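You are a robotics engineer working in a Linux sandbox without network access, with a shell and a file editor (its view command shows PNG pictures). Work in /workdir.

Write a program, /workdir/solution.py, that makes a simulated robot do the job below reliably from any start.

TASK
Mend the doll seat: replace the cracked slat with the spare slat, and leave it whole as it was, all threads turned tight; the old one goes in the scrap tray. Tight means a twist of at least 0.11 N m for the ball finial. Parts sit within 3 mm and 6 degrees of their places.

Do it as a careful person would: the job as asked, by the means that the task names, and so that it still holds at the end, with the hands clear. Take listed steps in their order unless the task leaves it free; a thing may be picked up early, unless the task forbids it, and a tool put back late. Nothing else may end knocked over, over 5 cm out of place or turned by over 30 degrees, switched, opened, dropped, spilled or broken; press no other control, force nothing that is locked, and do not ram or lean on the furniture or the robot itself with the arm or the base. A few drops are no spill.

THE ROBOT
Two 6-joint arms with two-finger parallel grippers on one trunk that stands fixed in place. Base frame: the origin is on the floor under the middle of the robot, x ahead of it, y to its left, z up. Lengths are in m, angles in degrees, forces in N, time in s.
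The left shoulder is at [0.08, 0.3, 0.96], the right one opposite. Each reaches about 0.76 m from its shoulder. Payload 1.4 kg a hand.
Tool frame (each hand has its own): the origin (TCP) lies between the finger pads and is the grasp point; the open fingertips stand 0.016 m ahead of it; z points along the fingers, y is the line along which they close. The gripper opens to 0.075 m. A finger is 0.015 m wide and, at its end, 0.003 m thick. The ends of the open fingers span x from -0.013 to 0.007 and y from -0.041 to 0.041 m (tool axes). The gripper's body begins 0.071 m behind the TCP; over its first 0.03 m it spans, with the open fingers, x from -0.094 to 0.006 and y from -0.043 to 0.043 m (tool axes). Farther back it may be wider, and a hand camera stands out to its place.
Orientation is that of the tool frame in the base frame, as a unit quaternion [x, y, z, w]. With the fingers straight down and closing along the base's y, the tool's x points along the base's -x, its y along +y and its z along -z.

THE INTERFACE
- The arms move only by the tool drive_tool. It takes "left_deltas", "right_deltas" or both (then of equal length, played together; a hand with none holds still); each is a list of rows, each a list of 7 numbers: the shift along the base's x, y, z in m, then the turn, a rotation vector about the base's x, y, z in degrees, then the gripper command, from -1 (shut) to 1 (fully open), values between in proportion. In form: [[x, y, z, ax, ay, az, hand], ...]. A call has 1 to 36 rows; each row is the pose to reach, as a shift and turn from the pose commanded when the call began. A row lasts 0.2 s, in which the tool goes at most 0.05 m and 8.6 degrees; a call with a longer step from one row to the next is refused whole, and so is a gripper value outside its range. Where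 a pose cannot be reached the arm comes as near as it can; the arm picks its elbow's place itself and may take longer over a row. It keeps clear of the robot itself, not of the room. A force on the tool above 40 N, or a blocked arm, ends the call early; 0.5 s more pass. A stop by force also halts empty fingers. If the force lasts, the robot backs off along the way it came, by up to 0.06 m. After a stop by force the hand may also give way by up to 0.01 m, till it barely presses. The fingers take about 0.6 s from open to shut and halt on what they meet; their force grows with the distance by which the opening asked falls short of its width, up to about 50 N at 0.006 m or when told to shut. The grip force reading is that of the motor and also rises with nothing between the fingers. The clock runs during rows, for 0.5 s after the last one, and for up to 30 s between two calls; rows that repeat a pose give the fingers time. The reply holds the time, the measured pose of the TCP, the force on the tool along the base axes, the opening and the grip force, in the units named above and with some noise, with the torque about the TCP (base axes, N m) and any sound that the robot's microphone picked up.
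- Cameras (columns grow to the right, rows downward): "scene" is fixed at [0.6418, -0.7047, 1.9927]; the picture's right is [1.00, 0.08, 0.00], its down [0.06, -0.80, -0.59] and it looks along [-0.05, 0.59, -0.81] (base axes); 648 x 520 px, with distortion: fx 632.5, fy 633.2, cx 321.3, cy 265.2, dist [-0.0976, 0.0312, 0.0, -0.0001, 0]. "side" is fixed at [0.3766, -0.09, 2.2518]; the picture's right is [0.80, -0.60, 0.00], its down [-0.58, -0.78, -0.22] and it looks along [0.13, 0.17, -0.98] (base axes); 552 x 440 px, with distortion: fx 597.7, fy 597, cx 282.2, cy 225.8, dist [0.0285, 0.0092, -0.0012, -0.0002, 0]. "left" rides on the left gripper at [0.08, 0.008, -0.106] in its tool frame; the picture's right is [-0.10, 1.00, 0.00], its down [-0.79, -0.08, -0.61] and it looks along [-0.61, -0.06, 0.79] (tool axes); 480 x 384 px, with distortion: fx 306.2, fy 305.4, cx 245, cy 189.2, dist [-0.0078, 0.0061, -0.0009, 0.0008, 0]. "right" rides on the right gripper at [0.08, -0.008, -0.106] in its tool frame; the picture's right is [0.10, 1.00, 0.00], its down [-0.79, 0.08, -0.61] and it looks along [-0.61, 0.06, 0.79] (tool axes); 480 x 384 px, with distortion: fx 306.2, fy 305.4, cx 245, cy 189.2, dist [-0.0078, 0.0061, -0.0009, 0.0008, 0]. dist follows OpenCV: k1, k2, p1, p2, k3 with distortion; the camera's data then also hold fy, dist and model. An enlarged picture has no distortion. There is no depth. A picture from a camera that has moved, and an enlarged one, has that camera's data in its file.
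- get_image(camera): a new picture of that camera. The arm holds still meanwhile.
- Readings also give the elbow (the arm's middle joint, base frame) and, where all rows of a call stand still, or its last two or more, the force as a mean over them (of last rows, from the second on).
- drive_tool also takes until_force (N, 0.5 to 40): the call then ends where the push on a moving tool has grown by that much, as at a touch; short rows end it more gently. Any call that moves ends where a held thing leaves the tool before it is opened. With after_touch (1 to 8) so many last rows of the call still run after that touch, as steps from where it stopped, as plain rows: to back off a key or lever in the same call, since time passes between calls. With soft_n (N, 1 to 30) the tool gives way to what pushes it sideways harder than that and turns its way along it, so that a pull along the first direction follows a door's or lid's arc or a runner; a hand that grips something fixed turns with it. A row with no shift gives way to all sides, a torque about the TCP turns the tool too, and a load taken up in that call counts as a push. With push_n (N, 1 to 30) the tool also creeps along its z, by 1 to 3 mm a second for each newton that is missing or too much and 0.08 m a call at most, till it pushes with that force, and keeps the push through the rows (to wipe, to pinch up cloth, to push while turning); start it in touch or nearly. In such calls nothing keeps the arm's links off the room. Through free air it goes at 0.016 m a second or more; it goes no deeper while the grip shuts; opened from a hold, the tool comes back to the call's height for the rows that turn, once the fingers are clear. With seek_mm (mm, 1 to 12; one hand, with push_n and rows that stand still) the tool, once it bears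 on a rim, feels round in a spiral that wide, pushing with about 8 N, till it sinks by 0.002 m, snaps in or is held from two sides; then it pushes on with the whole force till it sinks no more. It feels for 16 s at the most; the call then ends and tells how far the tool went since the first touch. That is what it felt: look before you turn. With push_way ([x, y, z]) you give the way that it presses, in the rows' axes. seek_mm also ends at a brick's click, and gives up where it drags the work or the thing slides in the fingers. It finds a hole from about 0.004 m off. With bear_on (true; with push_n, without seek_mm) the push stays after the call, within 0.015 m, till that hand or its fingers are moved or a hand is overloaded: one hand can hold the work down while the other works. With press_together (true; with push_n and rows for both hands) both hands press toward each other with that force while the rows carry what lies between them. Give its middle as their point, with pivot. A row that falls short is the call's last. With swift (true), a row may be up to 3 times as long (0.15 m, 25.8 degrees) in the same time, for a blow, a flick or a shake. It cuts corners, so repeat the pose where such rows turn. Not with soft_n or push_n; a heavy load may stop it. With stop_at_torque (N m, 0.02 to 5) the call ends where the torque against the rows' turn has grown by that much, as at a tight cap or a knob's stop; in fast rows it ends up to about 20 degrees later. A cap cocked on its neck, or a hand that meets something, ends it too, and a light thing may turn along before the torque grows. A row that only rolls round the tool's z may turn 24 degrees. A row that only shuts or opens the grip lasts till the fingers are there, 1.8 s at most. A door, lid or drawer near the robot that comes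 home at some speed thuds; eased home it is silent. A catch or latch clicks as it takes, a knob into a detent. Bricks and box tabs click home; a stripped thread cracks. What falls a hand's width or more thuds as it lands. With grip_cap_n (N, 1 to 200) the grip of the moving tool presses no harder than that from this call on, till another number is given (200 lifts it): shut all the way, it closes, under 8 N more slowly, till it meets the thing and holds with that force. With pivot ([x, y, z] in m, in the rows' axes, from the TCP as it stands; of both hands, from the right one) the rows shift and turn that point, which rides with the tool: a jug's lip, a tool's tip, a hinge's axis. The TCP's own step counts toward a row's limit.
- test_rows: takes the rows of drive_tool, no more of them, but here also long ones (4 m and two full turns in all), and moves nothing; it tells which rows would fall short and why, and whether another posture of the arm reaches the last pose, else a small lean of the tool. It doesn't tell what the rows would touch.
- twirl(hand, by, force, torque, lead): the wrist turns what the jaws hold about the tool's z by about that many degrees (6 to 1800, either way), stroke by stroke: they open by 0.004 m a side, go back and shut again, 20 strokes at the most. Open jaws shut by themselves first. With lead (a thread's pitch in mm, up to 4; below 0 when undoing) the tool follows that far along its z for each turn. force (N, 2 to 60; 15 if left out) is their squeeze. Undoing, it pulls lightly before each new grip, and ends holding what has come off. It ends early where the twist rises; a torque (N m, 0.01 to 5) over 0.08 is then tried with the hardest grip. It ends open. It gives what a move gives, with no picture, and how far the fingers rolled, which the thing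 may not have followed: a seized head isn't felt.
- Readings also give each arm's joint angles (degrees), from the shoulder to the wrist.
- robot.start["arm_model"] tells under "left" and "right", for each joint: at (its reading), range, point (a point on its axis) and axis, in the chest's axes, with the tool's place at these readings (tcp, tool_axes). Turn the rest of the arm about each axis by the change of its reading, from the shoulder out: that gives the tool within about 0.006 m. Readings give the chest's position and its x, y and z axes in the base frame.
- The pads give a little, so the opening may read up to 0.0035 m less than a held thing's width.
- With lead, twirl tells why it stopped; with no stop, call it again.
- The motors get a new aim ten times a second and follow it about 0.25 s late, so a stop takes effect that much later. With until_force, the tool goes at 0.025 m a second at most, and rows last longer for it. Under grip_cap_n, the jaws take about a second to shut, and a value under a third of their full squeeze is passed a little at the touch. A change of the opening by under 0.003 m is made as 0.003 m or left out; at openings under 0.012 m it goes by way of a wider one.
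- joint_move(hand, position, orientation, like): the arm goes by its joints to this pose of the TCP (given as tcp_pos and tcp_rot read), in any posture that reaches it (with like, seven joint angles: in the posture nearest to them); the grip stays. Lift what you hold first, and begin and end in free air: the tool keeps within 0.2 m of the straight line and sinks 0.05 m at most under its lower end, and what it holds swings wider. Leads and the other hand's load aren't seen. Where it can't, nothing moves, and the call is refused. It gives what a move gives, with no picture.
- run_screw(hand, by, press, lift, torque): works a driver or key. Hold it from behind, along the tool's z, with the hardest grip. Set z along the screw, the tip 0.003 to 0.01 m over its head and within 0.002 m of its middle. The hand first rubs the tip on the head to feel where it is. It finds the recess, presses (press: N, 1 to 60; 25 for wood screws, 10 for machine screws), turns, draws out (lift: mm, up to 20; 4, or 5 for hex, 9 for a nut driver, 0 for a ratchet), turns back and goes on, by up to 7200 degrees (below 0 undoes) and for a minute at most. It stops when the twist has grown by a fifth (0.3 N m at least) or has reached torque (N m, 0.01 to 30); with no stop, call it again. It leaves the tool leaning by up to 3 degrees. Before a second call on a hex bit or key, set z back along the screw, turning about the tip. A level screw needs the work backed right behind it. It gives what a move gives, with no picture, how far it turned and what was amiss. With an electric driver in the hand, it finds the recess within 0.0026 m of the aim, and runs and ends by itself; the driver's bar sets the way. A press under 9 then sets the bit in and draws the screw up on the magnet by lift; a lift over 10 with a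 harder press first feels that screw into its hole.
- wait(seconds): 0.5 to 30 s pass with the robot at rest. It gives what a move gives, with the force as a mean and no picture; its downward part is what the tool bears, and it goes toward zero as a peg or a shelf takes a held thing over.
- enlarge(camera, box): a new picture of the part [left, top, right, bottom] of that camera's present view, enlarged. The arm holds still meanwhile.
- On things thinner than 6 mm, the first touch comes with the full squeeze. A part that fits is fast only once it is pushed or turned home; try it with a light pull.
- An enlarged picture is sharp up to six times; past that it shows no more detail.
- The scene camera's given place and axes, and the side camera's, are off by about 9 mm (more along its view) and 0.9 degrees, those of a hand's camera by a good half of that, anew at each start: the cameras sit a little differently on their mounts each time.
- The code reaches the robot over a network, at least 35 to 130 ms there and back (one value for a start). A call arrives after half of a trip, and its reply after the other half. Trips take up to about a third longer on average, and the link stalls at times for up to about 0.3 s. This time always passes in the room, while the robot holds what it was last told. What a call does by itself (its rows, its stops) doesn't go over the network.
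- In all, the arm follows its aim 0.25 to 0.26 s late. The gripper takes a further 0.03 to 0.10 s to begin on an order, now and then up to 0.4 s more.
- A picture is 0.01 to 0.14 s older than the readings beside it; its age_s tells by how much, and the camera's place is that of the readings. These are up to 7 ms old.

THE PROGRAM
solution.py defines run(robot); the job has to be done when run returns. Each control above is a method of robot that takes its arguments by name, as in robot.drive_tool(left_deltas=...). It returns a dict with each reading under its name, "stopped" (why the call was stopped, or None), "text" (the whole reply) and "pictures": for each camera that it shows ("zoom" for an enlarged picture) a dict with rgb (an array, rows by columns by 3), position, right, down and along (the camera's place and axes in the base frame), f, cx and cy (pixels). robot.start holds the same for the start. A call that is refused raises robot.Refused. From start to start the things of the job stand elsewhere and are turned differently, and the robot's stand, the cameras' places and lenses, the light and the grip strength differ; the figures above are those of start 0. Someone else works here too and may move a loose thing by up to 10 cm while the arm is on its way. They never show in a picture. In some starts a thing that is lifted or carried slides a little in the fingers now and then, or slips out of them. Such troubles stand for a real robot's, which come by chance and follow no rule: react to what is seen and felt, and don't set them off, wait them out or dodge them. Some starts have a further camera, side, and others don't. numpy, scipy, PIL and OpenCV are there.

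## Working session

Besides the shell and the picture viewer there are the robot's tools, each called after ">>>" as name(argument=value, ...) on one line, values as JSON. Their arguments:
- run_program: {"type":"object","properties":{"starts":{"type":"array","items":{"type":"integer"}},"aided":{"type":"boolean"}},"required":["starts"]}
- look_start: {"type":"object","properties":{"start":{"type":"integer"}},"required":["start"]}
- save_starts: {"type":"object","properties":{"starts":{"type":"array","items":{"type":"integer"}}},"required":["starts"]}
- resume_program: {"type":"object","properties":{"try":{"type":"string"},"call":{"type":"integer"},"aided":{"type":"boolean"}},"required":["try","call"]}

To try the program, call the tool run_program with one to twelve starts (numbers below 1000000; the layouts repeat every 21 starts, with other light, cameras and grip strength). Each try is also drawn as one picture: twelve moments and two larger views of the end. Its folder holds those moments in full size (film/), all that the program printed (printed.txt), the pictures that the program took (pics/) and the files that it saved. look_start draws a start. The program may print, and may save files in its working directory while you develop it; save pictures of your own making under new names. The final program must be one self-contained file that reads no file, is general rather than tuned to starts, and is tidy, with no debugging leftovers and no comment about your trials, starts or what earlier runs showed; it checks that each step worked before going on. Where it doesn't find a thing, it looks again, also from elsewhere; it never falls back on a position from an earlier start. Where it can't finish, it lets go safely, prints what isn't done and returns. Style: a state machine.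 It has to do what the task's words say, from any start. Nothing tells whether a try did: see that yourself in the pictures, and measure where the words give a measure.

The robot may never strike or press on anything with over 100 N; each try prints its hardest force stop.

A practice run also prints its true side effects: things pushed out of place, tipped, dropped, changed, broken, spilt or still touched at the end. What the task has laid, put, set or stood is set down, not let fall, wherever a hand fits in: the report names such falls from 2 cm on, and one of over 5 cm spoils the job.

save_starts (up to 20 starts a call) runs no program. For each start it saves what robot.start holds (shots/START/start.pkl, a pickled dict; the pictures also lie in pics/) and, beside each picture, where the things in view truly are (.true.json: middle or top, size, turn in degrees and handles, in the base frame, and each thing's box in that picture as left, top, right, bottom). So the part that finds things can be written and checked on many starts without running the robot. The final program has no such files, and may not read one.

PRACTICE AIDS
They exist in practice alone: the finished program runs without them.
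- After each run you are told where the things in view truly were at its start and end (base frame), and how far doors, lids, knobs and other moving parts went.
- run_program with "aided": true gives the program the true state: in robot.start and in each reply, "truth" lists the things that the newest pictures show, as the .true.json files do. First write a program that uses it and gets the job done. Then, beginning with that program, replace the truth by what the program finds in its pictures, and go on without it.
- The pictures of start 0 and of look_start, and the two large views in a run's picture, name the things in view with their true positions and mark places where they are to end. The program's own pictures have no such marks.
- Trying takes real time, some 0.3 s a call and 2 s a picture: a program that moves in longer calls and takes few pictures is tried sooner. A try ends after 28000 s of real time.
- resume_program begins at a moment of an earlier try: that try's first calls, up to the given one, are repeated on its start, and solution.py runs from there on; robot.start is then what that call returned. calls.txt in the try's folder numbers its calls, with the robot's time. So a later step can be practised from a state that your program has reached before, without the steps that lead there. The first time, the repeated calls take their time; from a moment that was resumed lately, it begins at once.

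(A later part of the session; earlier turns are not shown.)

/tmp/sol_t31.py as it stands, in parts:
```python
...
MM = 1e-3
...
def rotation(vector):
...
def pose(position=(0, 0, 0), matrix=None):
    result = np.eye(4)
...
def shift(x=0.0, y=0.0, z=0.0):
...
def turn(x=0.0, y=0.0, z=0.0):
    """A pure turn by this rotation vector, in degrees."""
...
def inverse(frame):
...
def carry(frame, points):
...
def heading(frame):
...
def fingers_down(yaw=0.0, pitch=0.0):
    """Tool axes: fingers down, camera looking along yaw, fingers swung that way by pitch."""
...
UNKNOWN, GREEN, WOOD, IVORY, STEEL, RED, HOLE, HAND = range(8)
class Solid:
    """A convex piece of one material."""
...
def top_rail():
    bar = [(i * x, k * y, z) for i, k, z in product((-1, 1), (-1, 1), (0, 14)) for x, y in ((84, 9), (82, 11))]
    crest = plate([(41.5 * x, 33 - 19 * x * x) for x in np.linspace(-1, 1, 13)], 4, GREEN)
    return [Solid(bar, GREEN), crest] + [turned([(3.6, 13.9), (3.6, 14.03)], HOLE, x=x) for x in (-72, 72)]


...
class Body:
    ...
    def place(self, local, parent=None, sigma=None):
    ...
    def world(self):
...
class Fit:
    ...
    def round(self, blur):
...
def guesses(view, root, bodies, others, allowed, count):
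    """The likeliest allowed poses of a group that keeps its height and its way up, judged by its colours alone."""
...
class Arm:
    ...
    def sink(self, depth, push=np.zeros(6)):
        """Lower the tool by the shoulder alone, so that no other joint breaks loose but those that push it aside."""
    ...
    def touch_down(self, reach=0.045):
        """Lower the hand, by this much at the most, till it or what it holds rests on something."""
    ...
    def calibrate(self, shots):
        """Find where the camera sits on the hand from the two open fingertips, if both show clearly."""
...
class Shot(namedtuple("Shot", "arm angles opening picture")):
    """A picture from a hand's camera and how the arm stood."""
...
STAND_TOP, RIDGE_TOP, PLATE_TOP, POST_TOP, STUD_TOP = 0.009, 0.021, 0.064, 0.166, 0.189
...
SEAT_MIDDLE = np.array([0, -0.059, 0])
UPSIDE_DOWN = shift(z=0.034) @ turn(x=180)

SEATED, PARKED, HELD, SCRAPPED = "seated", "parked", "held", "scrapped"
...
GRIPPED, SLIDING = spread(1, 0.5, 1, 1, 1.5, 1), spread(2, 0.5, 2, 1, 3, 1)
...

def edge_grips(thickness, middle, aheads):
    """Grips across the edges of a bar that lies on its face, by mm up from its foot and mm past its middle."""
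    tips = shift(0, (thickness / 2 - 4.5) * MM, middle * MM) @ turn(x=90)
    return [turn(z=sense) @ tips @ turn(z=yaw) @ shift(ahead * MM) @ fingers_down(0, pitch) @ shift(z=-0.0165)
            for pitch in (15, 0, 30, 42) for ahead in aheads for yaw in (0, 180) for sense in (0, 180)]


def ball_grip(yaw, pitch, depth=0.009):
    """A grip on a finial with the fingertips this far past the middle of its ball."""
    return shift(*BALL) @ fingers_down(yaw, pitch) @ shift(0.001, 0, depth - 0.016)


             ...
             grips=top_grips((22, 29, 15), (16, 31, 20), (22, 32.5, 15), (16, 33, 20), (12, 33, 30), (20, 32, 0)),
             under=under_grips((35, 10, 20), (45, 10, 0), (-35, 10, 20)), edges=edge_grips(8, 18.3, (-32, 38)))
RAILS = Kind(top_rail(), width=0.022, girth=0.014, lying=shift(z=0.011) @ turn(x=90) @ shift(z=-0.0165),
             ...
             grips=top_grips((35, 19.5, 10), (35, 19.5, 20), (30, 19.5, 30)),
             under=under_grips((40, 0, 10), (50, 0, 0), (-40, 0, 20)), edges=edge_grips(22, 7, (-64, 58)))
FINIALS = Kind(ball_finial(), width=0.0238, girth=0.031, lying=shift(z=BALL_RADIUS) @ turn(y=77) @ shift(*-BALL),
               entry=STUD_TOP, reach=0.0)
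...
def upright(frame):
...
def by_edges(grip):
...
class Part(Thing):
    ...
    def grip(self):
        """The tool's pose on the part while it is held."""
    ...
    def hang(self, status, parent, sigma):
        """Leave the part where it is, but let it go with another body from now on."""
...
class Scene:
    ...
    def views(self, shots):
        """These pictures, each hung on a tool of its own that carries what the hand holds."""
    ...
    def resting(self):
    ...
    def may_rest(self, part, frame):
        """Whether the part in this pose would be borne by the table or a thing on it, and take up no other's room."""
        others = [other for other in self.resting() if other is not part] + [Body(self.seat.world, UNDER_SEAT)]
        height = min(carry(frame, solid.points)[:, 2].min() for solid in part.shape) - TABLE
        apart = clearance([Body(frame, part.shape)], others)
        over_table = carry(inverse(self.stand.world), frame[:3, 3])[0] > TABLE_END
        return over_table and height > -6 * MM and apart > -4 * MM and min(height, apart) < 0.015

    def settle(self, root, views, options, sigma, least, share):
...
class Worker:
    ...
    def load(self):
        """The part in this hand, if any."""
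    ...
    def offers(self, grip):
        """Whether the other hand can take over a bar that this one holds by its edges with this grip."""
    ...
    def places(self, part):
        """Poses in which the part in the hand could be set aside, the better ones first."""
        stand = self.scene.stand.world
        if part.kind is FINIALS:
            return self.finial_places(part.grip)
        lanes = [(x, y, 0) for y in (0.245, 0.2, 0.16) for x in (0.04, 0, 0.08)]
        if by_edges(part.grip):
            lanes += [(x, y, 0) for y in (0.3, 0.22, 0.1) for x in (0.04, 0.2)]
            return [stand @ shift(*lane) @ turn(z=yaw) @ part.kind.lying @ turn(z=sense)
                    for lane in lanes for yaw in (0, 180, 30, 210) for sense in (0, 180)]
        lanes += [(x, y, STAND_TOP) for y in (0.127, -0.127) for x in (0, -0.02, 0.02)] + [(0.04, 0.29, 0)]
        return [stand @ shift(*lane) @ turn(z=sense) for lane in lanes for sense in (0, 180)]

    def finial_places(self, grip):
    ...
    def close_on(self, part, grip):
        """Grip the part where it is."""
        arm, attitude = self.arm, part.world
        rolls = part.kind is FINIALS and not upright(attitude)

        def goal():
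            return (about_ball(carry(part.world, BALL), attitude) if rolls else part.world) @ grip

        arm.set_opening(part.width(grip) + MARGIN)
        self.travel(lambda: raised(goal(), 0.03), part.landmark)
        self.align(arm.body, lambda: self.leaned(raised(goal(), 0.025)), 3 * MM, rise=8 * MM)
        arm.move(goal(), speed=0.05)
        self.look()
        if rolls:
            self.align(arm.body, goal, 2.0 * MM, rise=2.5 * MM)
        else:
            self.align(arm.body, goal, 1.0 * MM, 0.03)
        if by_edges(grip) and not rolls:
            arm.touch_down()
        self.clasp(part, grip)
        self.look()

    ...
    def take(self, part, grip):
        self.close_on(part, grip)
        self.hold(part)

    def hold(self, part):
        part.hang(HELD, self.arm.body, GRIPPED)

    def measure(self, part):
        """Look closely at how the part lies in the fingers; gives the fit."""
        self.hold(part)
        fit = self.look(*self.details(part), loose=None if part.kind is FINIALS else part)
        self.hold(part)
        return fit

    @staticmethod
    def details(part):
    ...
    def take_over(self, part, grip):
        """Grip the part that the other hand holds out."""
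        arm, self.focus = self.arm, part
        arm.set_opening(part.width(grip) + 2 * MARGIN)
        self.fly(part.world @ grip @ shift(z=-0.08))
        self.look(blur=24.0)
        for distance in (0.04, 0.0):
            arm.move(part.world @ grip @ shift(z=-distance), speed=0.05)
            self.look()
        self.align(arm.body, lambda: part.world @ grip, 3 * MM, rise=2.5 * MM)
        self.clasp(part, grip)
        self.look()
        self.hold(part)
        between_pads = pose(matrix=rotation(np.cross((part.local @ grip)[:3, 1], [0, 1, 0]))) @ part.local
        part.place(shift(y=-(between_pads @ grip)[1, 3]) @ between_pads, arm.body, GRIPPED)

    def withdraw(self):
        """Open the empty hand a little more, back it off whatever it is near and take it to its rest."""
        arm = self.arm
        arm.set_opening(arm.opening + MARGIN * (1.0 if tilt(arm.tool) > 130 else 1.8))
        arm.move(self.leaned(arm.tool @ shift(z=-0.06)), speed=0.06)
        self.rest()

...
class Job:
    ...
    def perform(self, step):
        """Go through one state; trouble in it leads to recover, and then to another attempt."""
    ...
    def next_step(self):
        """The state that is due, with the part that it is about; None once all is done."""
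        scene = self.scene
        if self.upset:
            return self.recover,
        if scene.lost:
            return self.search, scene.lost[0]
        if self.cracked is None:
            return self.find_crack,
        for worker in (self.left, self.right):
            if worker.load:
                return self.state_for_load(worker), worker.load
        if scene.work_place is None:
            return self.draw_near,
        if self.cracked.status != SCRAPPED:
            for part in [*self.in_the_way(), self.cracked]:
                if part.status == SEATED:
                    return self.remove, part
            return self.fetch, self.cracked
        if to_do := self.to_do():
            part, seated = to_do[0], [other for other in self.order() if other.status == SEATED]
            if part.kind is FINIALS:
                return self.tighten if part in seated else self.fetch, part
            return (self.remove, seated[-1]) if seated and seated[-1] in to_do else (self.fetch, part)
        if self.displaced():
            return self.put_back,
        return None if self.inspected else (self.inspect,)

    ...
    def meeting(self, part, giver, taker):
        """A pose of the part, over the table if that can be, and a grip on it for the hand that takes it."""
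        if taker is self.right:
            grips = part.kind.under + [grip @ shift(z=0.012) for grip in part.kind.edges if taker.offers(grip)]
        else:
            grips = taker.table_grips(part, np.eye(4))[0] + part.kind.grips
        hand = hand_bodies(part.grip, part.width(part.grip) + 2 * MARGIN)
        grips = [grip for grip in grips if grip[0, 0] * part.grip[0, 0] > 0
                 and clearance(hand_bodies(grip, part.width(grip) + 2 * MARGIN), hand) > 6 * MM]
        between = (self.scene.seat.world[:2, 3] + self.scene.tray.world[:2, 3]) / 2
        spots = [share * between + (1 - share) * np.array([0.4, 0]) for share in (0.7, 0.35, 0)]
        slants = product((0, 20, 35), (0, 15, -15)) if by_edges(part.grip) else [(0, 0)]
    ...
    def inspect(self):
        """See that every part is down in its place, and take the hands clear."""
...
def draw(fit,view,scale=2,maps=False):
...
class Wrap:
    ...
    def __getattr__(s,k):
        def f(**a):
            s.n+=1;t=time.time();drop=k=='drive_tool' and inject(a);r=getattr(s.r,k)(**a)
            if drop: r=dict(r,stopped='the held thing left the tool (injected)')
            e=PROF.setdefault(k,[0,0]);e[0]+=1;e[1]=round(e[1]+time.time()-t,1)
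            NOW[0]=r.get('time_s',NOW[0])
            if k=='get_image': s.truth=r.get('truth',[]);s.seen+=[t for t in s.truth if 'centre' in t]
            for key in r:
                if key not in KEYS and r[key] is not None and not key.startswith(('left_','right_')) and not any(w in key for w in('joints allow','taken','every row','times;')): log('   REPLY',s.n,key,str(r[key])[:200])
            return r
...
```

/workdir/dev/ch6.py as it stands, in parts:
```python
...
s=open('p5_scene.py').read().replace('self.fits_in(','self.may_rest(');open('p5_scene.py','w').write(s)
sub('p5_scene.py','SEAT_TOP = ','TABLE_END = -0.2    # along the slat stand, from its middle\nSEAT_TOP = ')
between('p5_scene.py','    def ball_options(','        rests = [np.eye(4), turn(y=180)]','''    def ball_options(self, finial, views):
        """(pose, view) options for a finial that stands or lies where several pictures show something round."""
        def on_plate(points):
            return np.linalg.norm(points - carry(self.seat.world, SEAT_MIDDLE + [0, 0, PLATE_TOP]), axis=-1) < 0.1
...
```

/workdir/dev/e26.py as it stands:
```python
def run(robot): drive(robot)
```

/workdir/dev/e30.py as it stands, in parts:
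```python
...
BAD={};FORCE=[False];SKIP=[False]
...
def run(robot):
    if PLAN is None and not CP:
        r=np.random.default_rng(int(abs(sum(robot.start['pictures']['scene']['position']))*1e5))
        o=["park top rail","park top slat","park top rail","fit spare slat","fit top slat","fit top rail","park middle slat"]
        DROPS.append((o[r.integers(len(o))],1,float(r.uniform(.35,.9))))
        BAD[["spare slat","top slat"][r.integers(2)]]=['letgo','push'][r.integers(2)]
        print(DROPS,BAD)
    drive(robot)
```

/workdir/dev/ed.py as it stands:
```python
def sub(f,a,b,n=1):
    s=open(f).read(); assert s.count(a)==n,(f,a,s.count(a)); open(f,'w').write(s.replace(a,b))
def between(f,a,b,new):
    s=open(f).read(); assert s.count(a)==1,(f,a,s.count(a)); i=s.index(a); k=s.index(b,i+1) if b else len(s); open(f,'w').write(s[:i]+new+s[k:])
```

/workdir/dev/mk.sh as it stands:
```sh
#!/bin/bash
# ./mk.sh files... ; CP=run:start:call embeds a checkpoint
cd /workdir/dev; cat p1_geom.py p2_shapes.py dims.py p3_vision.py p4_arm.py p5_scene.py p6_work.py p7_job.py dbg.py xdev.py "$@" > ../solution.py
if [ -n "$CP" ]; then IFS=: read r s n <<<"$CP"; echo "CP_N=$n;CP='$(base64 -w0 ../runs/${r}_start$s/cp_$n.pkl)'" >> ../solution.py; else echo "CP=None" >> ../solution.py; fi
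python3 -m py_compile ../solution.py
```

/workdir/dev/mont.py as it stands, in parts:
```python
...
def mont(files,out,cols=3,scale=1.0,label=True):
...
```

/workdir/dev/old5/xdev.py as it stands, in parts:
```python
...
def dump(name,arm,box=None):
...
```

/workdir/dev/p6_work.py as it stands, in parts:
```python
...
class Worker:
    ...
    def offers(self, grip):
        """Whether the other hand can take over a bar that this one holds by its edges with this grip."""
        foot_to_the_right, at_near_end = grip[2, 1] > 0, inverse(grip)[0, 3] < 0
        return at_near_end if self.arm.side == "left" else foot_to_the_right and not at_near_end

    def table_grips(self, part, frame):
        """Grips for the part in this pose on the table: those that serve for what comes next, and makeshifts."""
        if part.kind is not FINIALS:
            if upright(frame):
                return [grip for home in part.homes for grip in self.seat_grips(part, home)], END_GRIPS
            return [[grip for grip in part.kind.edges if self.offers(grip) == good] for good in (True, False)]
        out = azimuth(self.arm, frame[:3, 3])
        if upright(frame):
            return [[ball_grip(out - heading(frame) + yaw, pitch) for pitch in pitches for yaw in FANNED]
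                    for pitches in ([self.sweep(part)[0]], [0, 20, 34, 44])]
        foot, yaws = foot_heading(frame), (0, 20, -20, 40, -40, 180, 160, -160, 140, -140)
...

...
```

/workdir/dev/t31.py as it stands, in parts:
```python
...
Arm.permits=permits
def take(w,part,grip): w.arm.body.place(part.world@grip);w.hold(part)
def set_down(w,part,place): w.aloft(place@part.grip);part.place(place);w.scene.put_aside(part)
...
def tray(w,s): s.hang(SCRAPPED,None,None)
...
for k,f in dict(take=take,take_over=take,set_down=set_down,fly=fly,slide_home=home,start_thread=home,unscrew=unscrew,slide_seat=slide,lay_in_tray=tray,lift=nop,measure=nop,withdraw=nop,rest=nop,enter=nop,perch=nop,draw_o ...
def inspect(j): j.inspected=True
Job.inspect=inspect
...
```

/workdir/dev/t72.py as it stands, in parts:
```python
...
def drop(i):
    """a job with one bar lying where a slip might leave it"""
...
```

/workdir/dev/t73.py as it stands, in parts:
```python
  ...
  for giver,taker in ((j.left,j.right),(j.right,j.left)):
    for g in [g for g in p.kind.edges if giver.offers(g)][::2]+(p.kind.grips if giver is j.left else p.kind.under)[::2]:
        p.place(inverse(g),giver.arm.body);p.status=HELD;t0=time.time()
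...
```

```bash
cd /workdir/dev; python3 - <<'E'
from ed import *
between('p5_scene.py','def edge_grips(','def ball_grip(','''def edge_grips(depth, up, aheads):
    """Grips across the edges of a bar that lies on its face; the fingertips' places on it are given in mm."""
    tips = shift(0, depth * MM, up * MM) @ turn(x=90)
    return [turn(z=sense) @ tips @ turn(z=yaw) @ shift(ahead * MM) @ turn(x=lean) @ fingers_down(0, pitch) @ shift(*-TIPS)
            for lean, pitch, ahead, yaw, sense in product((0, 13, -13), (15, 0, 30, 42), aheads, (0, 180), (0, 180))]


''')
sub('p5_scene.py','edge_grips(8, 18.3,','edge_grips(-0.5, 18.3,')
sub('p5_scene.py','edge_grips(22, 7,','edge_grips(4, 7,')
sub('p5_scene.py','UPSIDE_DOWN = ','TIPS = np.array([0, 0, 0.0165])\nUPSIDE_DOWN = ')
sub('p5_scene.py','''        return over_table and height > -6 * MM and apart > -4 * MM and min(height, apart) < 0.015
''','''        twin = any(np.linalg.norm(other.world[:3, 3] - frame[:3, 3]) < 0.01 for other in others if other in self.parts)
        return over_table and not twin and height > -6 * MM and apart > -4 * MM and min(height, apart) < 0.015
''')
between('dims.py','    bar = [(i * x','    crest =','''    halves = [Solid([(end * x, side * y, z) for x, y in ((0, 11), (82, 11), (84, 9)) for side in (-1, 1) for z in (0, 14)],
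                    GREEN) for end in (-1, 1)]
''')
sub('dims.py','[Solid(bar, GREEN), crest]','[*halves, crest]')
sub('p6_work.py','''        if by_edges(grip) and not rolls:
            arm.touch_down()
''','''        if by_edges(grip) and not rolls:
            arm.sink(9 * MM)
''')
sub('p6_work.py','''        self.close_on(part, grip)
        self.hold(part)

    def hold(self, part):
        part.hang(HELD, self.arm.body, GRIPPED)
''','''        self.close_on(part, grip)
        self.hold(part)
        if part.kind is not FINIALS and by_edges(grip):
            self.square_up(part, grip)

    def hold(self, part):
        part.hang(HELD, self.arm.body, GRIPPED)

    def square_up(self, bar, grip):
        """Note that the pads have turned the bar flat against them and drawn it to their middle."""
        across = bar.local[:3, :3] @ np.round(grip[:3, 1])
        turned = pose(matrix=rotation(np.cross(across, [0, 1, 0]))) @ bar.local
        bar.place(shift(y=-carry(turned @ grip, TIPS)[1]) @ turned, self.arm.body, GRIPPED)
'''.replace('turned','flat'). replace('have flat the','have turned the'))
between('p6_work.py','        between_pads = pose(','\n    def withdraw','''        self.square_up(part, grip)
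''')
sub('p6_work.py','''            lanes += [(x, y, 0) for y in (0.3, 0.22, 0.1) for x in (0.04, 0.2)]
            return [stand @ shift(*lane) @ turn(z=yaw) @ part.kind.lying @ turn(z=sense)
                    for lane in lanes for yaw in (0, 180, 30, 210) for sense in (0, 180)]
''','''            lanes += [(x, y, 0) for y in (0.3, 0.22, 0.1) for x in (0.04, 0.2)]
            beds = [shift(*lane) @ turn(z=yaw) for lane in lanes for yaw in (0, 30)]
            beds += [shift(x, 0.06, RIDGE_TOP) @ turn(z=yaw) for x in (0, 0.035, -0.035) for yaw in (90, 65, 115)]
            return [stand @ bed @ turn(z=yaw) @ part.kind.lying @ turn(z=sense)
                    for bed, yaw, sense in product(beds, (0, 180), (0, 180))]
''')
sub('p7_job.py','for grip in part.kind.edges if taker.offers(grip)]','for grip in part.kind.edges[:16] if taker.offers(grip)]')
sub('dbg.py',"            if k=='get_image': s.truth=","            if k=='get_image': pickle.dump((s.n,{q:v for q,v in r.items() if q not in('pictures','text')}),open('reads.pkl','ab'))\n            if k=='get_image': s.truth=")
E
grep -n "TIP\b\|TIP =\|0.0165\|0\.016)" p*.py | cut -c1-140
./mk.sh e26.py; cp ../solution.py /tmp/sol_t31.py; cp final.py ../solution.py; (timeout 560 python3 t72.py 42 72 > /tmp/o1.txt 2>&1 &) ; timeout 560 python3 t72.py 1,10,11,17,21,24,36,72,73,74,75,76,77,78,79,80,81,82,83,84,85,86,87,88,89 > /tmp/o2.txt 2>&1; sleep 10; cat /tmp/o1.txt /tmp/o2.txt | grep -v True | cut -d'|' -f1,3; cat /tmp/o1.txt /tmp/o2.txt | grep -c True
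```

```text
p4_arm.py:11:FINGERTIP = np.array([0.0062, 0.0015, 0.0155])
p4_arm.py:351:        half, rays = np.mean([shot.opening for shot in shots]) / 2 + FINGERTIP[1], []
p4_arm.py:353:            tip = find_tip(brightest, views[0].project([FINGERTIP[0], side * half, FINGERTIP[2]]))
p4_arm.py:358:        place = FINGERTIP * [1, 0, 1] - (reach[0] * rays[0] + reach[1] * rays[1]) / 2
p5_scene.py:11:TIPS = np.array([0, 0, 0.0165])
p5_scene.py:39:    return shift(*BALL) @ fingers_down(yaw, pitch) @ shift(0.001, 0, depth - 0.016)
p5_scene.py:76:RAILS = Kind(top_rail(), width=0.022, girth=0.014, lying=shift(z=0.011) @ turn(x=90) @ shift(z=-0.0165),
p6_work.py:483:                space = scene.clearance(tool(place, 0.016), slat.width(slat.grip) + MARGIN, [(slat, slat.grip)])
42 False top rail r=0.43 seat[54. 96.] -78 near seat 3 | {'park: there is no room for the spare slat'}
43 False spare slat r=0.19 seat[-274.  -93.] 3 near slat stand 0 | {'hand_over: the hands find no way to pass the spare slat'}
Traceback (most recent call last):
  File "/workdir/dev/t72.py", line 29, in <module>
    j,p=drop(i);d=describe(j,p);seq=[];out=io.StringIO()
        ~~~~^^^
  File "/workdir/dev/t72.py", line 23, in drop
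    st[0](*st[1:])
    ~~~~~^^^^^^^^^
  File "<string>", line 2575, in fit
  File "<string>", line 1355, in gauge
AttributeError: 'NoneType' object has no attribute 'free'
1 False lowest slat r=0.57 seat[77. 65.] -44 near seat 7 | {'fetch: the lowest slat is out of reach'}
Traceback (most recent call last):
  File "/workdir/dev/t72.py", line 29, in <module>
    j,p=drop(i);d=describe(j,p);seq=[];out=io.StringIO()
        ~~~~^^^
  File "/workdir/dev/t72.py", line 23, in drop
    st[0](*st[1:])
    ~~~~~^^^^^^^^^
  File "<string>", line 2575, in fit
  File "<string>", line 1355, in gauge
AttributeError: 'NoneType' object has no attribute 'free'
0Traceback (most recent call last):
  File "<stdin>", line 57, in <module>
  File "/workdir/dev/ed.py", line 2, in sub
    s=open(f).read(); assert s.count(a)==n,(f,a,s.count(a)); open(f,'w').write(s.replace(a,b))
                             ^^^^^^^^^^^^^
AssertionError: ('dbg.py', "            if k=='get_image': s.truth=", 0)
```

```bash
cd /workdir/dev; python3 - <<'E'
from ed import *
sub('xdev.py',"            if k=='get_image': s.truth=","            if k=='get_image': pickle.dump((s.n,{q:v for q,v in r.items() if q not in('pictures','text')}),open('reads.pkl','ab'))\n            if k=='get_image': s.truth=")
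sub('t31.py',"def inspect(j)","Scene.gauge=nop\ndef inspect(j)")
sub('t31.py',"w.arm.body.place(part.world@grip);w.hold(part)","w.arm.body.place(part.world@grip);w.hold(part);part.kind is FINIALS or w.square_up(part,grip)")
E
grep -n "face_seat\|gauge" t54.py | head -3 | cut -c1-100
./mk.sh e26.py; cp ../solution.py /tmp/sol_t31.py; cp final.py ../solution.py; (timeout 560 python3 t72.py 42 72 > /tmp/o1.txt 2>&1 &) ; timeout 560 python3 t72.py 1,10,11,17,21,24,36,72,73,74,75,76,77,78,79,80,81,82,83,84,85,86,87,88,89 > /tmp/o2.txt 2>&1; sleep 10; cat /tmp/o1.txt /tmp/o2.txt | grep -v True | cut -d'|' -f1,3; cat /tmp/o1.txt /tmp/o2.txt | grep -c True
```

```text
42 False top rail r=0.43 seat[54. 96.] -78 near seat 3 | {'park: there is no room for the spare slat'}
43 False spare slat r=0.19 seat[-274.  -93.] 3 near slat stand 0 | {'hand_over: the hands find no way to pass the spare slat'}
58 False spare slat r=0.12 seat[-265. -214.] -4 near slat stand 0 | {'fetch: the spare slat is out of reach'}
60 False top slat r=0.40 seat[153. 202.] -51 near right finial 6 | {'park: there is no room for the spare slat'}
63 False lowest slat r=0.57 seat[  37. -184.] 48 near scrap tray 36 | {'fetch: the lowest slat is out of reach'}
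1 False lowest slat r=0.57 seat[77. 65.] -44 near seat 7 | {'fetch: the lowest slat is out of reach'}
24 False lowest slat r=0.61 seat[172. -32.] -28 near seat 20 | {'fetch: the lowest slat is out of reach'}
36 False lowest slat r=0.63 seat[ 159. -105.] -4 near seat 44 | {'fetch: the lowest slat is out of reach'}
79 False top rail r=0.38 seat[-281.   72.] 52 near slat stand 5 | {'park: there is no room for the middle slat'}
81 False top rail r=0.41 seat[163. 224.] 32 near left finial 7 | {'park: there is no room for the spare slat'}
44
```

```bash
cd /workdir/dev; python3 - <<'E'
from ed import *
sub('p7_job.py','''        if self.cracked.status != SCRAPPED:
            for part in [*self.in''','''        for bar in (*scene.slats, scene.rail):
            fallen = bar.status == PARKED and not upright(bar.world)
            if fallen and not scene.spare.at_home and not self.failures[self.fetch, bar]:
                return self.fetch, bar
        if self.cracked.status != SCRAPPED:
            for part in [*self.in''')
E
./mk.sh e26.py; cp ../solution.py /tmp/sol_t31.py; cp final.py ../solution.py; cat > t78.py <<'E'
exec(open('t72.py').read().split("if __name__")[0])
j,p=drop(43);j.perform(j.next_step());w=j.left if j.left.load else j.right;print(w.arm.side,p.grip.round(3));j.perform(j.next_step());print(j.right.load,p.grip.round(3));j.perform(j.next_step())
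E
python3 t78.py & python3 t72.py 42,60,79,81,15,23,27; wait
```

```text
right [[ 0.743  0.    -0.669 -0.027]
 [-0.669 -0.    -0.743  0.013]
 [-0.     1.    -0.     0.018]
 [ 0.     0.     0.     1.   ]]
hand_over: the hands find no way to pass the spare slat
<__main__.Part object at 0x7f12ca0ef020> [[ 0.743  0.    -0.669 -0.027]
 [-0.669 -0.    -0.743  0.013]
 [-0.     1.    -0.     0.018]
 [ 0.     0.     0.     1.   ]]
42 True top rail r=0.43 seat[54. 96.] -78 near seat 3 | fetc:tr hand:tr hand:trR park:tr remo:ts park:ts | 
60 True top slat r=0.40 seat[153. 202.] -51 near right finial 6 | fetc:ts hand:ts hand:tsR park:ts remo:ms park:ms | 
79 True top rail r=0.38 seat[-281.   72.] 52 near slat stand 5 | fetc:tr hand:tr hand:trR park:tr remo:ts park:ts | 
81 True top rail r=0.41 seat[163. 224.] 32 near left finial 7 | fetc:tr hand:tr hand:trR park:tr remo:ts park:ts | 
15 True top rail r=0.39 seat[-66. 141.] -29 near slat stand 4 | fetc:tr hand:tr hand:trR fit:tr fetc:lf fit:lf | 
23 True top rail r=0.41 seat[-71. 161.] 60 near slat stand 9 | fetc:tr hand:tr hand:trR park:tr remo:ts park:ts | 
27 True top rail r=0.41 seat[-6. 91.] -17 near slat stand 26 | fetc:tr hand:tr hand:trR park:tr remo:ts park:ts | 
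```

```bash
cd /workdir/dev; sed -i 's/p.kind.edges if/p.kind.edges[:32] if/' t73.py; python3 t73.py | grep "none\|right 1" | cut -c1-150
```

```text
slat right 1 15 [0.47 0.04 1.1 ] [0.94 0.   0.34] [-0.24  0.71  0.66] False [-22.   0.  29.] [11, 16, 49, 37] 0.9
slat right 1 0 [0.4 0.  1.1] [ 0.91 -0.24  0.34] [-0.06  0.73  0.68] False [-22.   0.  29.] [29, 20, 45, 29] 1.1
slat right 1 30 none 0.4
slat right 1 42 none 0.4
rail right 1 15 [0.4 0.  1.1] [0.94 0.   0.34] [-0.24  0.71  0.66] False [-35.   0.  20.] [37, 36, 52, 37] 0.9
rail right 1 0 [0.4 0.  1.1] [ 0.91 -0.24  0.34] [-0.05  0.74  0.67] False [-35.   0.  20.] [24, 16, 41, 23] 0.9
rail right 1 30 [0.4 0.  1.1] [1. 0. 0.] [0.   0.75 0.66] False [-35.   0.  20.] [35, 31, 33, 14] 0.4
rail right 1 42 [0.47 0.04 1.1 ] [1. 0. 0.] [0.   0.78 0.62] False [-35.   0.  20.] [19, 27, 42, 26] 0.3
rail right 0 20 none 0.2
```

```bash
cd /workdir/dev; python3 - <<'E'
from ed import *
between('p6_work.py','        foot_to_the_right, at_near_end =','\n    def table_grips','''        at_near_end, foot_to_the_right, steep = inverse(grip)[0, 3] < 0, grip[2, 1] > 0, abs(grip[0, 2]) < 0.4
        return at_near_end if self.arm.side == "left" else foot_to_the_right and steep and not at_near_end
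''')
sub('e30.py','''        BAD[["spare slat","top slat"][r.integers(2)]]=['letgo','push'][r.integers(2)]\n''','')
E
./mk.sh e30.py
```

```text
(no output)
```

>>> run_program(starts=[78,79,80,81,82,84,86,87], aided=true)

```text
start 78: the program ran to its end; ended at 1511 s after 998 calls; force stops 0; side effects: none; picture: runs/073_start78/film.png
truly, at the start (base frame, m): doll seat frame middle [0.485, 0.122, 0.815], turned -7.0 degrees; spare slat middle [0.275, 0.286, 0.746], turned -52.0 degrees; back slat middle [0.493, 0.18, 0.835], turned -7.0 degrees; back slat middle [0.493, 0.18, 0.869], turned -7.0 degrees; top rail middle [0.493, 0.18, 0.903], turned -7.0 degrees; ball finial middle [0.421, 0.189, 0.916], turned -7.0 degrees; ball finial middle [0.564, 0.171, 0.916], turned -7.0 degrees; cracked slat middle [0.493, 0.18, 0.801], turned -7.0 degrees; scrap top [0.76, -0.163, 0.724], turned -45.0 degrees; slat stand middle [0.298, 0.304, 0.73], turned -52.0 degrees; scrap tray middle [0.76, -0.163, 0.737], turned -45.0 degrees
truly, at the end (base frame, m): doll seat frame middle [0.488, 0.123, 0.815], turned -8.0 degrees; spare slat middle [0.496, 0.18, 0.801], turned -8.0 degrees; back slat middle [0.496, 0.181, 0.835], turned -8.0 degrees; back slat middle [0.496, 0.181, 0.869], turned -8.0 degrees; top rail middle [0.497, 0.18, 0.903], turned -8.0 degrees; ball finial middle [0.291, 0.412, 0.744], turned 57.0 degrees; ball finial middle [0.555, 0.281, 0.735], turned -105.0 degrees; cracked slat middle [0.765, -0.174, 0.728], turned 94.0 degrees; scrap top [0.76, -0.163, 0.724], turned -45.0 degrees; slat stand middle [0.299, 0.305, 0.73], turned -52.0 degrees
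[('park top rail', 1, 0.44166523476716096)] {}
park: the left arm was stopped: the held thing left the tool (injected)
fetch: the top rail is out of reach
fetch: the top rail is out of reach
rail home

start 79: the program ran to its end; ended at 1914 s after 1301 calls; force stops 0; side effects: none; picture: runs/073_start79/film.png
truly, at the start (base frame, m): doll seat frame middle [0.429, 0.099, 0.815], turned -64.0 degrees; spare slat middle [0.22, 0.299, 0.746], turned -38.0 degrees; back slat middle [0.482, 0.125, 0.835], turned -64.0 degrees; back slat middle [0.482, 0.125, 0.869], turned -64.0 degrees; top rail middle [0.482, 0.125, 0.903], turned -64.0 degrees; ball finial middle [0.45, 0.19, 0.916], turned -64.0 degrees; ball finial middle [0.514, 0.061, 0.916], turned -64.0 degrees; cracked slat middle [0.482, 0.125, 0.801], turned -64.0 degrees; scrap top [0.709, -0.148, 0.724], turned -77.0 degrees; slat stand middle [0.238, 0.322, 0.73], turned -38.0 degrees; scrap tray middle [0.709, -0.148, 0.737], turned -77.0 degrees
truly, at the end (base frame, m): doll seat frame middle [0.425, 0.102, 0.815], turned -59.0 degrees; spare slat middle [0.475, 0.133, 0.801], turned -59.0 degrees; back slat middle [0.475, 0.132, 0.835], turned -59.0 degrees; back slat middle [0.475, 0.133, 0.869], turned -59.0 degrees; top rail middle [0.475, 0.133, 0.903], turned -59.0 degrees; ball finial middle [0.496, 0.364, 0.735], turned -15.0 degrees; ball finial middle [0.456, 0.544, 0.735], turned -1.0 degrees; cracked slat middle [0.702, -0.147, 0.728], turned -76.0 degrees; scrap top [0.707, -0.149, 0.724], turned -77.0 degrees; slat stand middle [0.239, 0.323, 0.73], turned -38.0 degrees
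[('fit top rail', 1, 0.580948628612119)] {}
search: the scrap tray is not to be seen
search: the scrap tray is not to be seen
fit: the left arm was stopped: the held thing left the tool (injected)
rail home

start 80: the program ran to its end; ended at 1772 s after 1250 calls; force stops 0; side effects: none; picture: runs/073_start80/film.png
truly, at the start (base frame, m): doll seat frame middle [0.468, 0.306, 0.815], turned -86.0 degrees; spare slat middle [0.21, 0.453, 0.746], turned -46.0 degrees; back slat middle [0.527, 0.311, 0.835], turned -86.0 degrees; back slat middle [0.527, 0.311, 0.869], turned -86.0 degrees; top rail middle [0.527, 0.311, 0.903], turned -86.0 degrees; ball finial middle [0.521, 0.382, 0.916], turned -86.0 degrees; ball finial middle [0.532, 0.239, 0.916], turned -86.0 degrees; cracked slat middle [0.527, 0.311, 0.801], turned -86.0 degrees; scrap top [0.654, 0.015, 0.724], turned -67.0 degrees; slat stand middle [0.231, 0.474, 0.73], turned -46.0 degrees; scrap tray middle [0.654, 0.015, 0.737], turned -67.0 degrees
truly, at the end (base frame, m): doll seat frame middle [0.438, 0.293, 0.815], turned -61.0 degrees; spare slat middle [0.489, 0.322, 0.801], turned 119.0 degrees; back slat middle [0.489, 0.322, 0.835], turned -61.0 degrees; back slat middle [0.489, 0.322, 0.869], turned -61.0 degrees; top rail middle [0.49, 0.323, 0.903], turned -61.0 degrees; ball finial middle [0.529, 0.52, 0.735], turned -35.0 degrees; ball finial middle [0.529, 0.611, 0.735], turned -17.0 degrees; cracked slat middle [0.665, 0.01, 0.728], turned 115.0 degrees; scrap top [0.653, 0.015, 0.724], turned -67.0 degrees; slat stand middle [0.232, 0.475, 0.73], turned -46.0 degrees; scrap tray middle [0.653, 0.015, 0.737], turned -67.0 degrees
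[('fit spare slat', 1, 0.7657966528573739)] {}
fit: the left arm was stopped: the held thing left the tool (injected)
hand_over: the spare slat is not between the fingers
hand_over: the spare slat is not between the fingers
rail home

start 81: the program ran to its end; ended at 1078 s after 580 calls; force stops 0; side effects: none; picture: runs/073_start81/film.png
truly, at the start (base frame, m): doll seat frame middle [0.388, 0.084, 0.815], turned 18.0 degrees; spare slat middle [0.2, 0.285, 0.746], turned -48.0 degrees; back slat middle [0.37, 0.14, 0.835], turned 18.0 degrees; back slat middle [0.37, 0.14, 0.869], turned 18.0 degrees; top rail middle [0.37, 0.14, 0.903], turned 18.0 degrees; ball finial middle [0.301, 0.118, 0.916], turned 18.0 degrees; ball finial middle [0.438, 0.162, 0.916], turned 18.0 degrees; cracked slat middle [0.37, 0.14, 0.801], turned 18.0 degrees; scrap top [0.585, -0.113, 0.724], turned -55.0 degrees; slat stand middle [0.222, 0.305, 0.73], turned -48.0 degrees; scrap tray middle [0.585, -0.113, 0.737], turned -55.0 degrees
truly, at the end (base frame, m): doll seat frame middle [0.387, 0.084, 0.815], turned 20.0 degrees; spare slat middle [0.2, 0.285, 0.746], turned -48.0 degrees; back slat middle [0.389, 0.457, 0.747], turned -128.0 degrees; back slat middle [0.396, 0.409, 0.737], turned -52.0 degrees; top rail middle [0.437, 0.439, 0.736], turned -50.0 degrees; ball finial middle [0.488, 0.295, 0.735], turned 75.0 degrees; ball finial middle [0.474, 0.48, 0.735], turned 91.0 degrees; cracked slat middle [0.367, 0.14, 0.801], turned 20.0 degrees; scrap top [0.585, -0.113, 0.724], turned -55.0 degrees; slat stand middle [0.222, 0.305, 0.73], turned -48.0 degrees; scrap tray middle [0.585, -0.113, 0.737], turned -55.0 degrees
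[('park middle slat', 1, 0.6642731511133118)] {}
park: the left arm was stopped: the held thing left the tool (injected)
hand_over: the hands find no way to pass the middle slat
hand_over: the hands find no way to pass the middle slat
hand_over: the hands find no way to pass the middle slat
hand_over: the hands find no way to pass the middle slat
hand_over: the hands find no way to pass the middle slat
park: there is no room for the middle slat
Not done: the cracked slat is not in the scrap tray; the middle slat is not in its place; the top slat is not in its place; the top rail is not in its place; the right finial is not in its place; the left finial is not in its place; the spare slat is not in its place; the right finial is not tight; the left finial is not tight

start 82: the program ran to its end; ended at 1882 s after 1212 calls; force stops 0; side effects: none; picture: runs/073_start82/film.png
truly, at the start (base frame, m): doll seat frame middle [0.513, 0.309, 0.815], turned 12.0 degrees; spare slat middle [0.216, 0.444, 0.746], turned -63.0 degrees; back slat middle [0.501, 0.367, 0.835], turned 12.0 degrees; back slat middle [0.501, 0.367, 0.869], turned 12.0 degrees; top rail middle [0.501, 0.367, 0.903], turned 12.0 degrees; ball finial middle [0.43, 0.352, 0.916], turned 12.0 degrees; ball finial middle [0.571, 0.382, 0.916], turned 12.0 degrees; cracked slat middle [0.501, 0.367, 0.801], turned 12.0 degrees; scrap top [0.61, -0.006, 0.724], turned -46.0 degrees; slat stand middle [0.243, 0.457, 0.73], turned -63.0 degrees; scrap tray middle [0.61, -0.006, 0.737], turned -46.0 degrees
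truly, at the end (base frame, m): doll seat frame middle [0.511, 0.314, 0.815], turned 11.0 degrees; spare slat middle [0.5, 0.372, 0.801], turned -169.0 degrees; back slat middle [0.499, 0.372, 0.835], turned 11.0 degrees; back slat middle [0.454, 0.523, 0.724], turned -62.0 degrees; top rail middle [0.481, 0.533, 0.736], turned -63.0 degrees; ball finial middle [0.338, 0.406, 0.744], turned 136.0 degrees; ball finial middle [0.576, 0.5, 0.735], turned -23.0 degrees; cracked slat middle [0.616, -0.024, 0.728], turned 129.0 degrees; scrap top [0.61, -0.007, 0.724], turned -46.0 degrees; slat stand middle [0.243, 0.457, 0.73], turned -63.0 degrees
[('park middle slat', 1, 0.568763230888925)] {}
park: the left arm was stopped: the held thing left the tool (injected)
fetch: the top slat is not to be seen
fetch: the left hand does not get where it should
fetch: the top slat is out of reach
fetch: the top slat is out of reach
fetch: the top slat is out of reach
Not done: the top slat is not in its place; the top rail is not in its place; the right finial is not in its place; the left finial is not in its place; the right finial is not tight; the left finial is not tight

start 84: the program ran to its end; ended at 1211 s after 677 calls; force stops 0; side effects: none; picture: runs/073_start84/film.png
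truly, at the start (base frame, m): doll seat frame middle [0.509, 0.222, 0.815], turned 30.0 degrees; spare slat middle [0.203, 0.344, 0.746], turned -63.0 degrees; back slat middle [0.479, 0.273, 0.835], turned 30.0 degrees; back slat middle [0.479, 0.273, 0.869], turned 30.0 degrees; top rail middle [0.479, 0.273, 0.903], turned 30.0 degrees; ball finial middle [0.417, 0.237, 0.916], turned 30.0 degrees; ball finial middle [0.542, 0.309, 0.916], turned 30.0 degrees; cracked slat middle [0.479, 0.273, 0.801], turned 30.0 degrees; scrap top [0.683, -0.094, 0.724], turned -41.0 degrees; slat stand middle [0.23, 0.358, 0.73], turned -63.0 degrees; scrap tray middle [0.683, -0.094, 0.737], turned -41.0 degrees
truly, at the end (base frame, m): doll seat frame middle [0.522, 0.236, 0.815], turned 38.0 degrees; spare slat middle [0.359, 0.428, 0.761], turned 28.0 degrees; back slat middle [0.42, 0.373, 0.737], turned -34.0 degrees; back slat middle [0.432, 0.414, 0.737], turned -63.0 degrees; top rail middle [0.47, 0.432, 0.736], turned -63.0 degrees; ball finial middle [0.504, 0.517, 0.735], turned 151.0 degrees; ball finial middle [0.525, 0.462, 0.735], turned 69.0 degrees; cracked slat middle [0.683, -0.097, 0.728], turned 117.0 degrees; scrap top [0.683, -0.094, 0.724], turned -41.0 degrees; slat stand middle [0.231, 0.358, 0.73], turned -63.0 degrees
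[('park middle slat', 1, 0.6943160220207925)] {}
park: the left arm was stopped: the held thing left the tool (injected)
park: there is no room for the spare slat
park: there is no room for the spare slat
park: there is no room for the spare slat
park: there is no room for the spare slat
park: there is no room for the spare slat
park: there is no room for the spare slat
Not done: the middle slat is not in its place; the top slat is not in its place; the top rail is not in its place; the right finial is not in its place; the left finial is not in its place; the spare slat is not in its place; the right finial is not tight; the left finial is not tight

start 86: the program ran to its end; ended at 1708 s after 1122 calls; force stops 0; side effects: none; picture: runs/073_start86/film.png
truly, at the start (base frame, m): doll seat frame middle [0.501, 0.189, 0.815], turned -7.0 degrees; spare slat middle [0.256, 0.422, 0.746], turned -53.0 degrees; back slat middle [0.508, 0.248, 0.835], turned -7.0 degrees; back slat middle [0.508, 0.248, 0.869], turned -7.0 degrees; top rail middle [0.508, 0.248, 0.903], turned -7.0 degrees; ball finial middle [0.437, 0.257, 0.916], turned -7.0 degrees; ball finial middle [0.579, 0.239, 0.916], turned -7.0 degrees; cracked slat middle [0.508, 0.248, 0.801], turned -7.0 degrees; scrap top [0.688, -0.031, 0.724], turned -38.0 degrees; slat stand middle [0.28, 0.44, 0.73], turned -53.0 degrees; scrap tray middle [0.688, -0.031, 0.737], turned -38.0 degrees
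truly, at the end (base frame, m): doll seat frame middle [0.499, 0.213, 0.815], turned -11.0 degrees; spare slat middle [0.51, 0.271, 0.801], turned -11.0 degrees; back slat middle [0.51, 0.271, 0.835], turned -11.0 degrees; back slat middle [0.511, 0.271, 0.869], turned -11.0 degrees; top rail middle [0.511, 0.272, 0.903], turned -10.0 degrees; ball finial middle [0.542, 0.41, 0.735], turned 59.0 degrees; ball finial middle [0.588, 0.453, 0.735], turned 16.0 degrees; cracked slat middle [0.701, -0.029, 0.728], turned 108.0 degrees; scrap top [0.687, -0.031, 0.724], turned -37.0 degrees; slat stand middle [0.28, 0.441, 0.73], turned -53.0 degrees; scrap tray middle [0.687, -0.031, 0.737], turned -37.0 degrees
[('park middle slat', 1, 0.772710825198377)] {}
park: the left arm was stopped: the held thing left the tool (injected)
hand_over: the middle slat is not between the fingers
rail home

start 87: the program ran to its end; ended at 615 s after 388 calls; force stops 0; side effects: none; picture: runs/073_start87/film.png
truly, at the start (base frame, m): doll seat frame middle [0.446, 0.089, 0.815], turned -19.0 degrees; spare slat middle [0.291, 0.289, 0.746], turned -40.0 degrees; back slat middle [0.465, 0.145, 0.835], turned -19.0 degrees; back slat middle [0.465, 0.145, 0.869], turned -19.0 degrees; top rail middle [0.465, 0.145, 0.903], turned -19.0 degrees; ball finial middle [0.396, 0.168, 0.916], turned -19.0 degrees; ball finial middle [0.533, 0.122, 0.916], turned -19.0 degrees; cracked slat middle [0.465, 0.145, 0.801], turned -19.0 degrees; scrap top [0.737, -0.176, 0.724], turned -66.0 degrees; slat stand middle [0.311, 0.312, 0.73], turned -40.0 degrees; scrap tray middle [0.737, -0.176, 0.737], turned -66.0 degrees
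truly, at the end (base frame, m): doll seat frame middle [0.446, 0.089, 0.815], turned -19.0 degrees; spare slat middle [0.291, 0.289, 0.746], turned -40.0 degrees; back slat middle [0.465, 0.145, 0.835], turned -19.0 degrees; back slat middle [0.465, 0.145, 0.869], turned -19.0 degrees; top rail middle [0.465, 0.145, 0.903], turned -19.0 degrees; ball finial middle [0.396, 0.168, 0.916], turned -19.0 degrees; ball finial middle [0.533, 0.122, 0.916], turned -19.0 degrees; cracked slat middle [0.465, 0.145, 0.801], turned -19.0 degrees; scrap top [0.737, -0.176, 0.724], turned -66.0 degrees; slat stand middle [0.311, 0.312, 0.73], turned -40.0 degrees
[('park top slat', 1, 0.6828262427901926)] {}
search: the scrap tray is not to be seen
search: the scrap tray is not to be seen
search: the scrap tray is not to be seen
search: the scrap tray is not to be seen
search: the scrap tray is not to be seen
search: the scrap tray is not to be seen
Not done: the cracked slat has not been found, so the seat is as it was
```

```bash
cd /workdir/dev; cp ../solution.py /tmp/sol_e30.py; ./mk.sh e26.py; cp ../solution.py /tmp/sol_t31.py; cp final.py ../solution.py; grep " find " ../runs/073_start87/log.txt | cut -c1-100; grep " find " ../runs/073_start79/log.txt | head -6| cut -c1-100;  grep -h " find scrap" ../runs/0[67]?_start*/log.txt | awk '{printf "%d/%d ",$5,$6}'; ls ../runs/073_start87/*.pkl | grep shots
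cat > t79.py <<'E'
exec(open('/workdir/dev/rp.py').read())
run,n=A[0],int(A[1])
j=load(f'/workdir/runs/{run}/cp_{n}.pkl');S,T=pickle.load(open(f'/workdir/runs/{run}/shots_{n}.pkl','rb'));sc=j.scene
shots=[Shot(getattr(j,s).arm,a,o,p) for s,a,o,p in S];right=[s for s in shots if s.arm is j.right.arm]
if not j.right.arm.calibrated: j.right.arm.calibrate(right)
print(j.right.arm.neutral,[t for t in T if 'tray' in t['name']][:1])
V=sc.views(right)
for v in V:
    print([(round(g[0],2),(g[1][:2,3]*1e3).round(),round(heading(g[1]))) for g in guesses(v,sc.tray,[sc.tray],sc.resting(),sc.tray.may_be_at,3)])
mont([cv2.resize(draw(None,v,1,m),(360,288)) for m in (0,1) for v in V[:4]],'/workdir/v/a.png',4)
E
python3 t79.py 073_start87 $(ls ../runs/073_start87/ | grep shots_ | sed 's/[^0-9]//g' | sort -n | head -1); sed -n '/^def marks/,/^def ball_guesses/p' p3_vision.py
```

```text
50 find slat stand 110 112 1 [308. 312. 720.] 0 140
50 find seat 70 72 1 [463. 144. 720.] 0 -18
50 find scrap tray 61 116 1 [ 759. -167.  720.] 0 -66
116 find scrap tray 63 122 1 [ 759. -168.  720.] 0 -66
228 find scrap tray 41 43 1 [ 737. -180.  720.] 0 -65
340 find scrap tray 38 41 1 [ 737. -180.  720.] 0 115
452 find scrap tray 40 43 1 [ 736. -180.  720.] 0 114
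566 find scrap tray 42 44 1 [ 737. -180.  720.] 0 -66
50 find slat stand 75 83 1 [230. 331. 720.] 0 140
50 find seat 121 154 1 [471. 127. 720.] 0 -66
50 find scrap tray 49 69 1 [ 699. -148.  720.] 0 103
116 find scrap tray 48 69 1 [ 698. -148.  720.] 0 103
229 find scrap tray 76 121 1 [ 710. -142.  720.] 0 -76
229 find spare slat 163 170 7 [214. 305. 729.] 0 142
105/134 70/110 108/138 58/78 63/76 89/125 85/124 97/138 99/147 110/139 85/95 113/151 100/137 79/117 120/171 130/168 72/116 91/135 121/134 97/139 77/114 128/140 72/103 113/115 77/115 118/169 114/149 65/76 56/71 85/126 93/139 101/147 96/137 91/102 111/151 85/120 121/170 92/120 66/77 94/144 69/82 88/121 83/125 97/140 94/144 107/138 115/146 113/151 69/82 49/69 48/69 76/121 84/127 96/141 99/144 115/146 98/125 61/116 63/122 41/43 38/41 40/43 42/44 ../runs/073_start87/shots_146.pkl
../runs/073_start87/shots_216.pkl
../runs/073_start87/shots_286.pkl
../runs/073_start87/shots_34.pkl
../runs/073_start87/shots_356.pkl
../runs/073_start87/shots_76.pkl
[-0.15  0.14] [{'name': 'scrap tray', 'centre': [0.737, -0.176, 0.737], 'size': [0.2, 0.15, 0.035], 'yaw': -66.0, 'tilt': 0, 'foot_top_z': [0.72, 0.755]}]
[(57.03, array([ 734., -176.]), -70), (57.03, array([ 734., -176.]), 110), (47.03, array([ 750., -216.]), 110)]
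[(37.82, array([ 734., -176.]), 110), (37.82, array([ 734., -176.]), -70), (28.96, array([ 758., -200.]), 150)]
[(25.95, array([ 726., -184.]), 110), (25.95, array([ 726., -184.]), -70), (25.33, array([ 678., -176.]), -160)]
[(71.24, array([ 750., -176.]), 120), (71.24, array([ 750., -176.]), -60), (61.57, array([ 758., -184.]), -90)]
def marks(root, bodies):
    """Points spread through the coloured solids of a group, in its root's frame, by material and height."""
    found = {}
    for body in bodies:
        for solid in body.shape:
            if solid.material in (GREEN, WOOD, RED):
                ranges = zip(solid.points.min(0), solid.points.max(0))
                axes = [np.linspace(a, b, 2 * int((b - a) / 0.018 + 1) + 1)[1::2] for a, b in ranges]
                points = np.stack(np.meshgrid(*axes), -1).reshape(-1, 3)
                frame = pose(root.world[:3, 3] * [0, 0, 1], root.world[:3, :3]) @ inverse(root.world) @ body.world
                for point in carry(frame, points[solid.distance(points) < 2 * MM]):
                    found.setdefault((solid.material, round(point[2] / 0.015) * 0.015), []).append(point[:2])
    return found


def guesses(view, root, bodies, others, allowed, count):
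    """The likeliest allowed poses of a group that keeps its height and its way up, judged by its colours alone."""
    pixels = np.stack(np.meshgrid(*[np.arange(0, size, 4) for size in view.size]), -1)
    known = view.cast(others, pixels.reshape(-1, 2))[1].reshape(pixels.shape[:2])
    coloured = np.maximum(view.maps[GREEN], view.maps[WOOD])
    pad, (rows, columns) = 24, AREA.shape[:2]
    turns = np.arange(0, 360, 10)
    scores = np.zeros((len(turns), rows, columns), np.float32)
    for (material, height), points in marks(root, bodies).items():
        hidden = cv2.dilate(np.isin(known, (material, HAND)).astype(np.float32), np.ones((3, 3)))
        hidden = cv2.resize(hidden, tuple(view.size))
        image = (1.6 * view.maps[material] + 0.4 * coloured * (material != RED) - 1) * (1 - hidden)
        at = view.project(np.dstack([AREA, np.full((rows, columns), height)]))
        layer = np.pad(read_image(cv2.blur(image, (5, 5)), at) * view.contains(at), pad)
        for score, angle in zip(scores, turns):
            for i, j in np.round(np.array(points) @ turn(z=angle)[:2, :2].T / CELL).astype(int) + pad:
                score += layer[i:i + rows, j:j + columns]
    found, scores[:, ~allowed(AREA)] = [], -np.inf
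    for _ in range(count):
        k, i, j = np.unravel_index(scores.argmax(), scores.shape)
        frame = shift(*AREA[i, j], root.world[2, 3]) @ turn(z=turns[k]) @ pose(matrix=root.world[:3, :3])
        found.append((float(scores[k, i, j]), frame))
        scores[np.arange(k - 2, k + 3) % len(turns), max(i - 4, 0):i + 5, max(j - 4, 0):j + 5] = -np.inf
    return found


def ball_guesses(view, others, radius, height, allowed, count):
```

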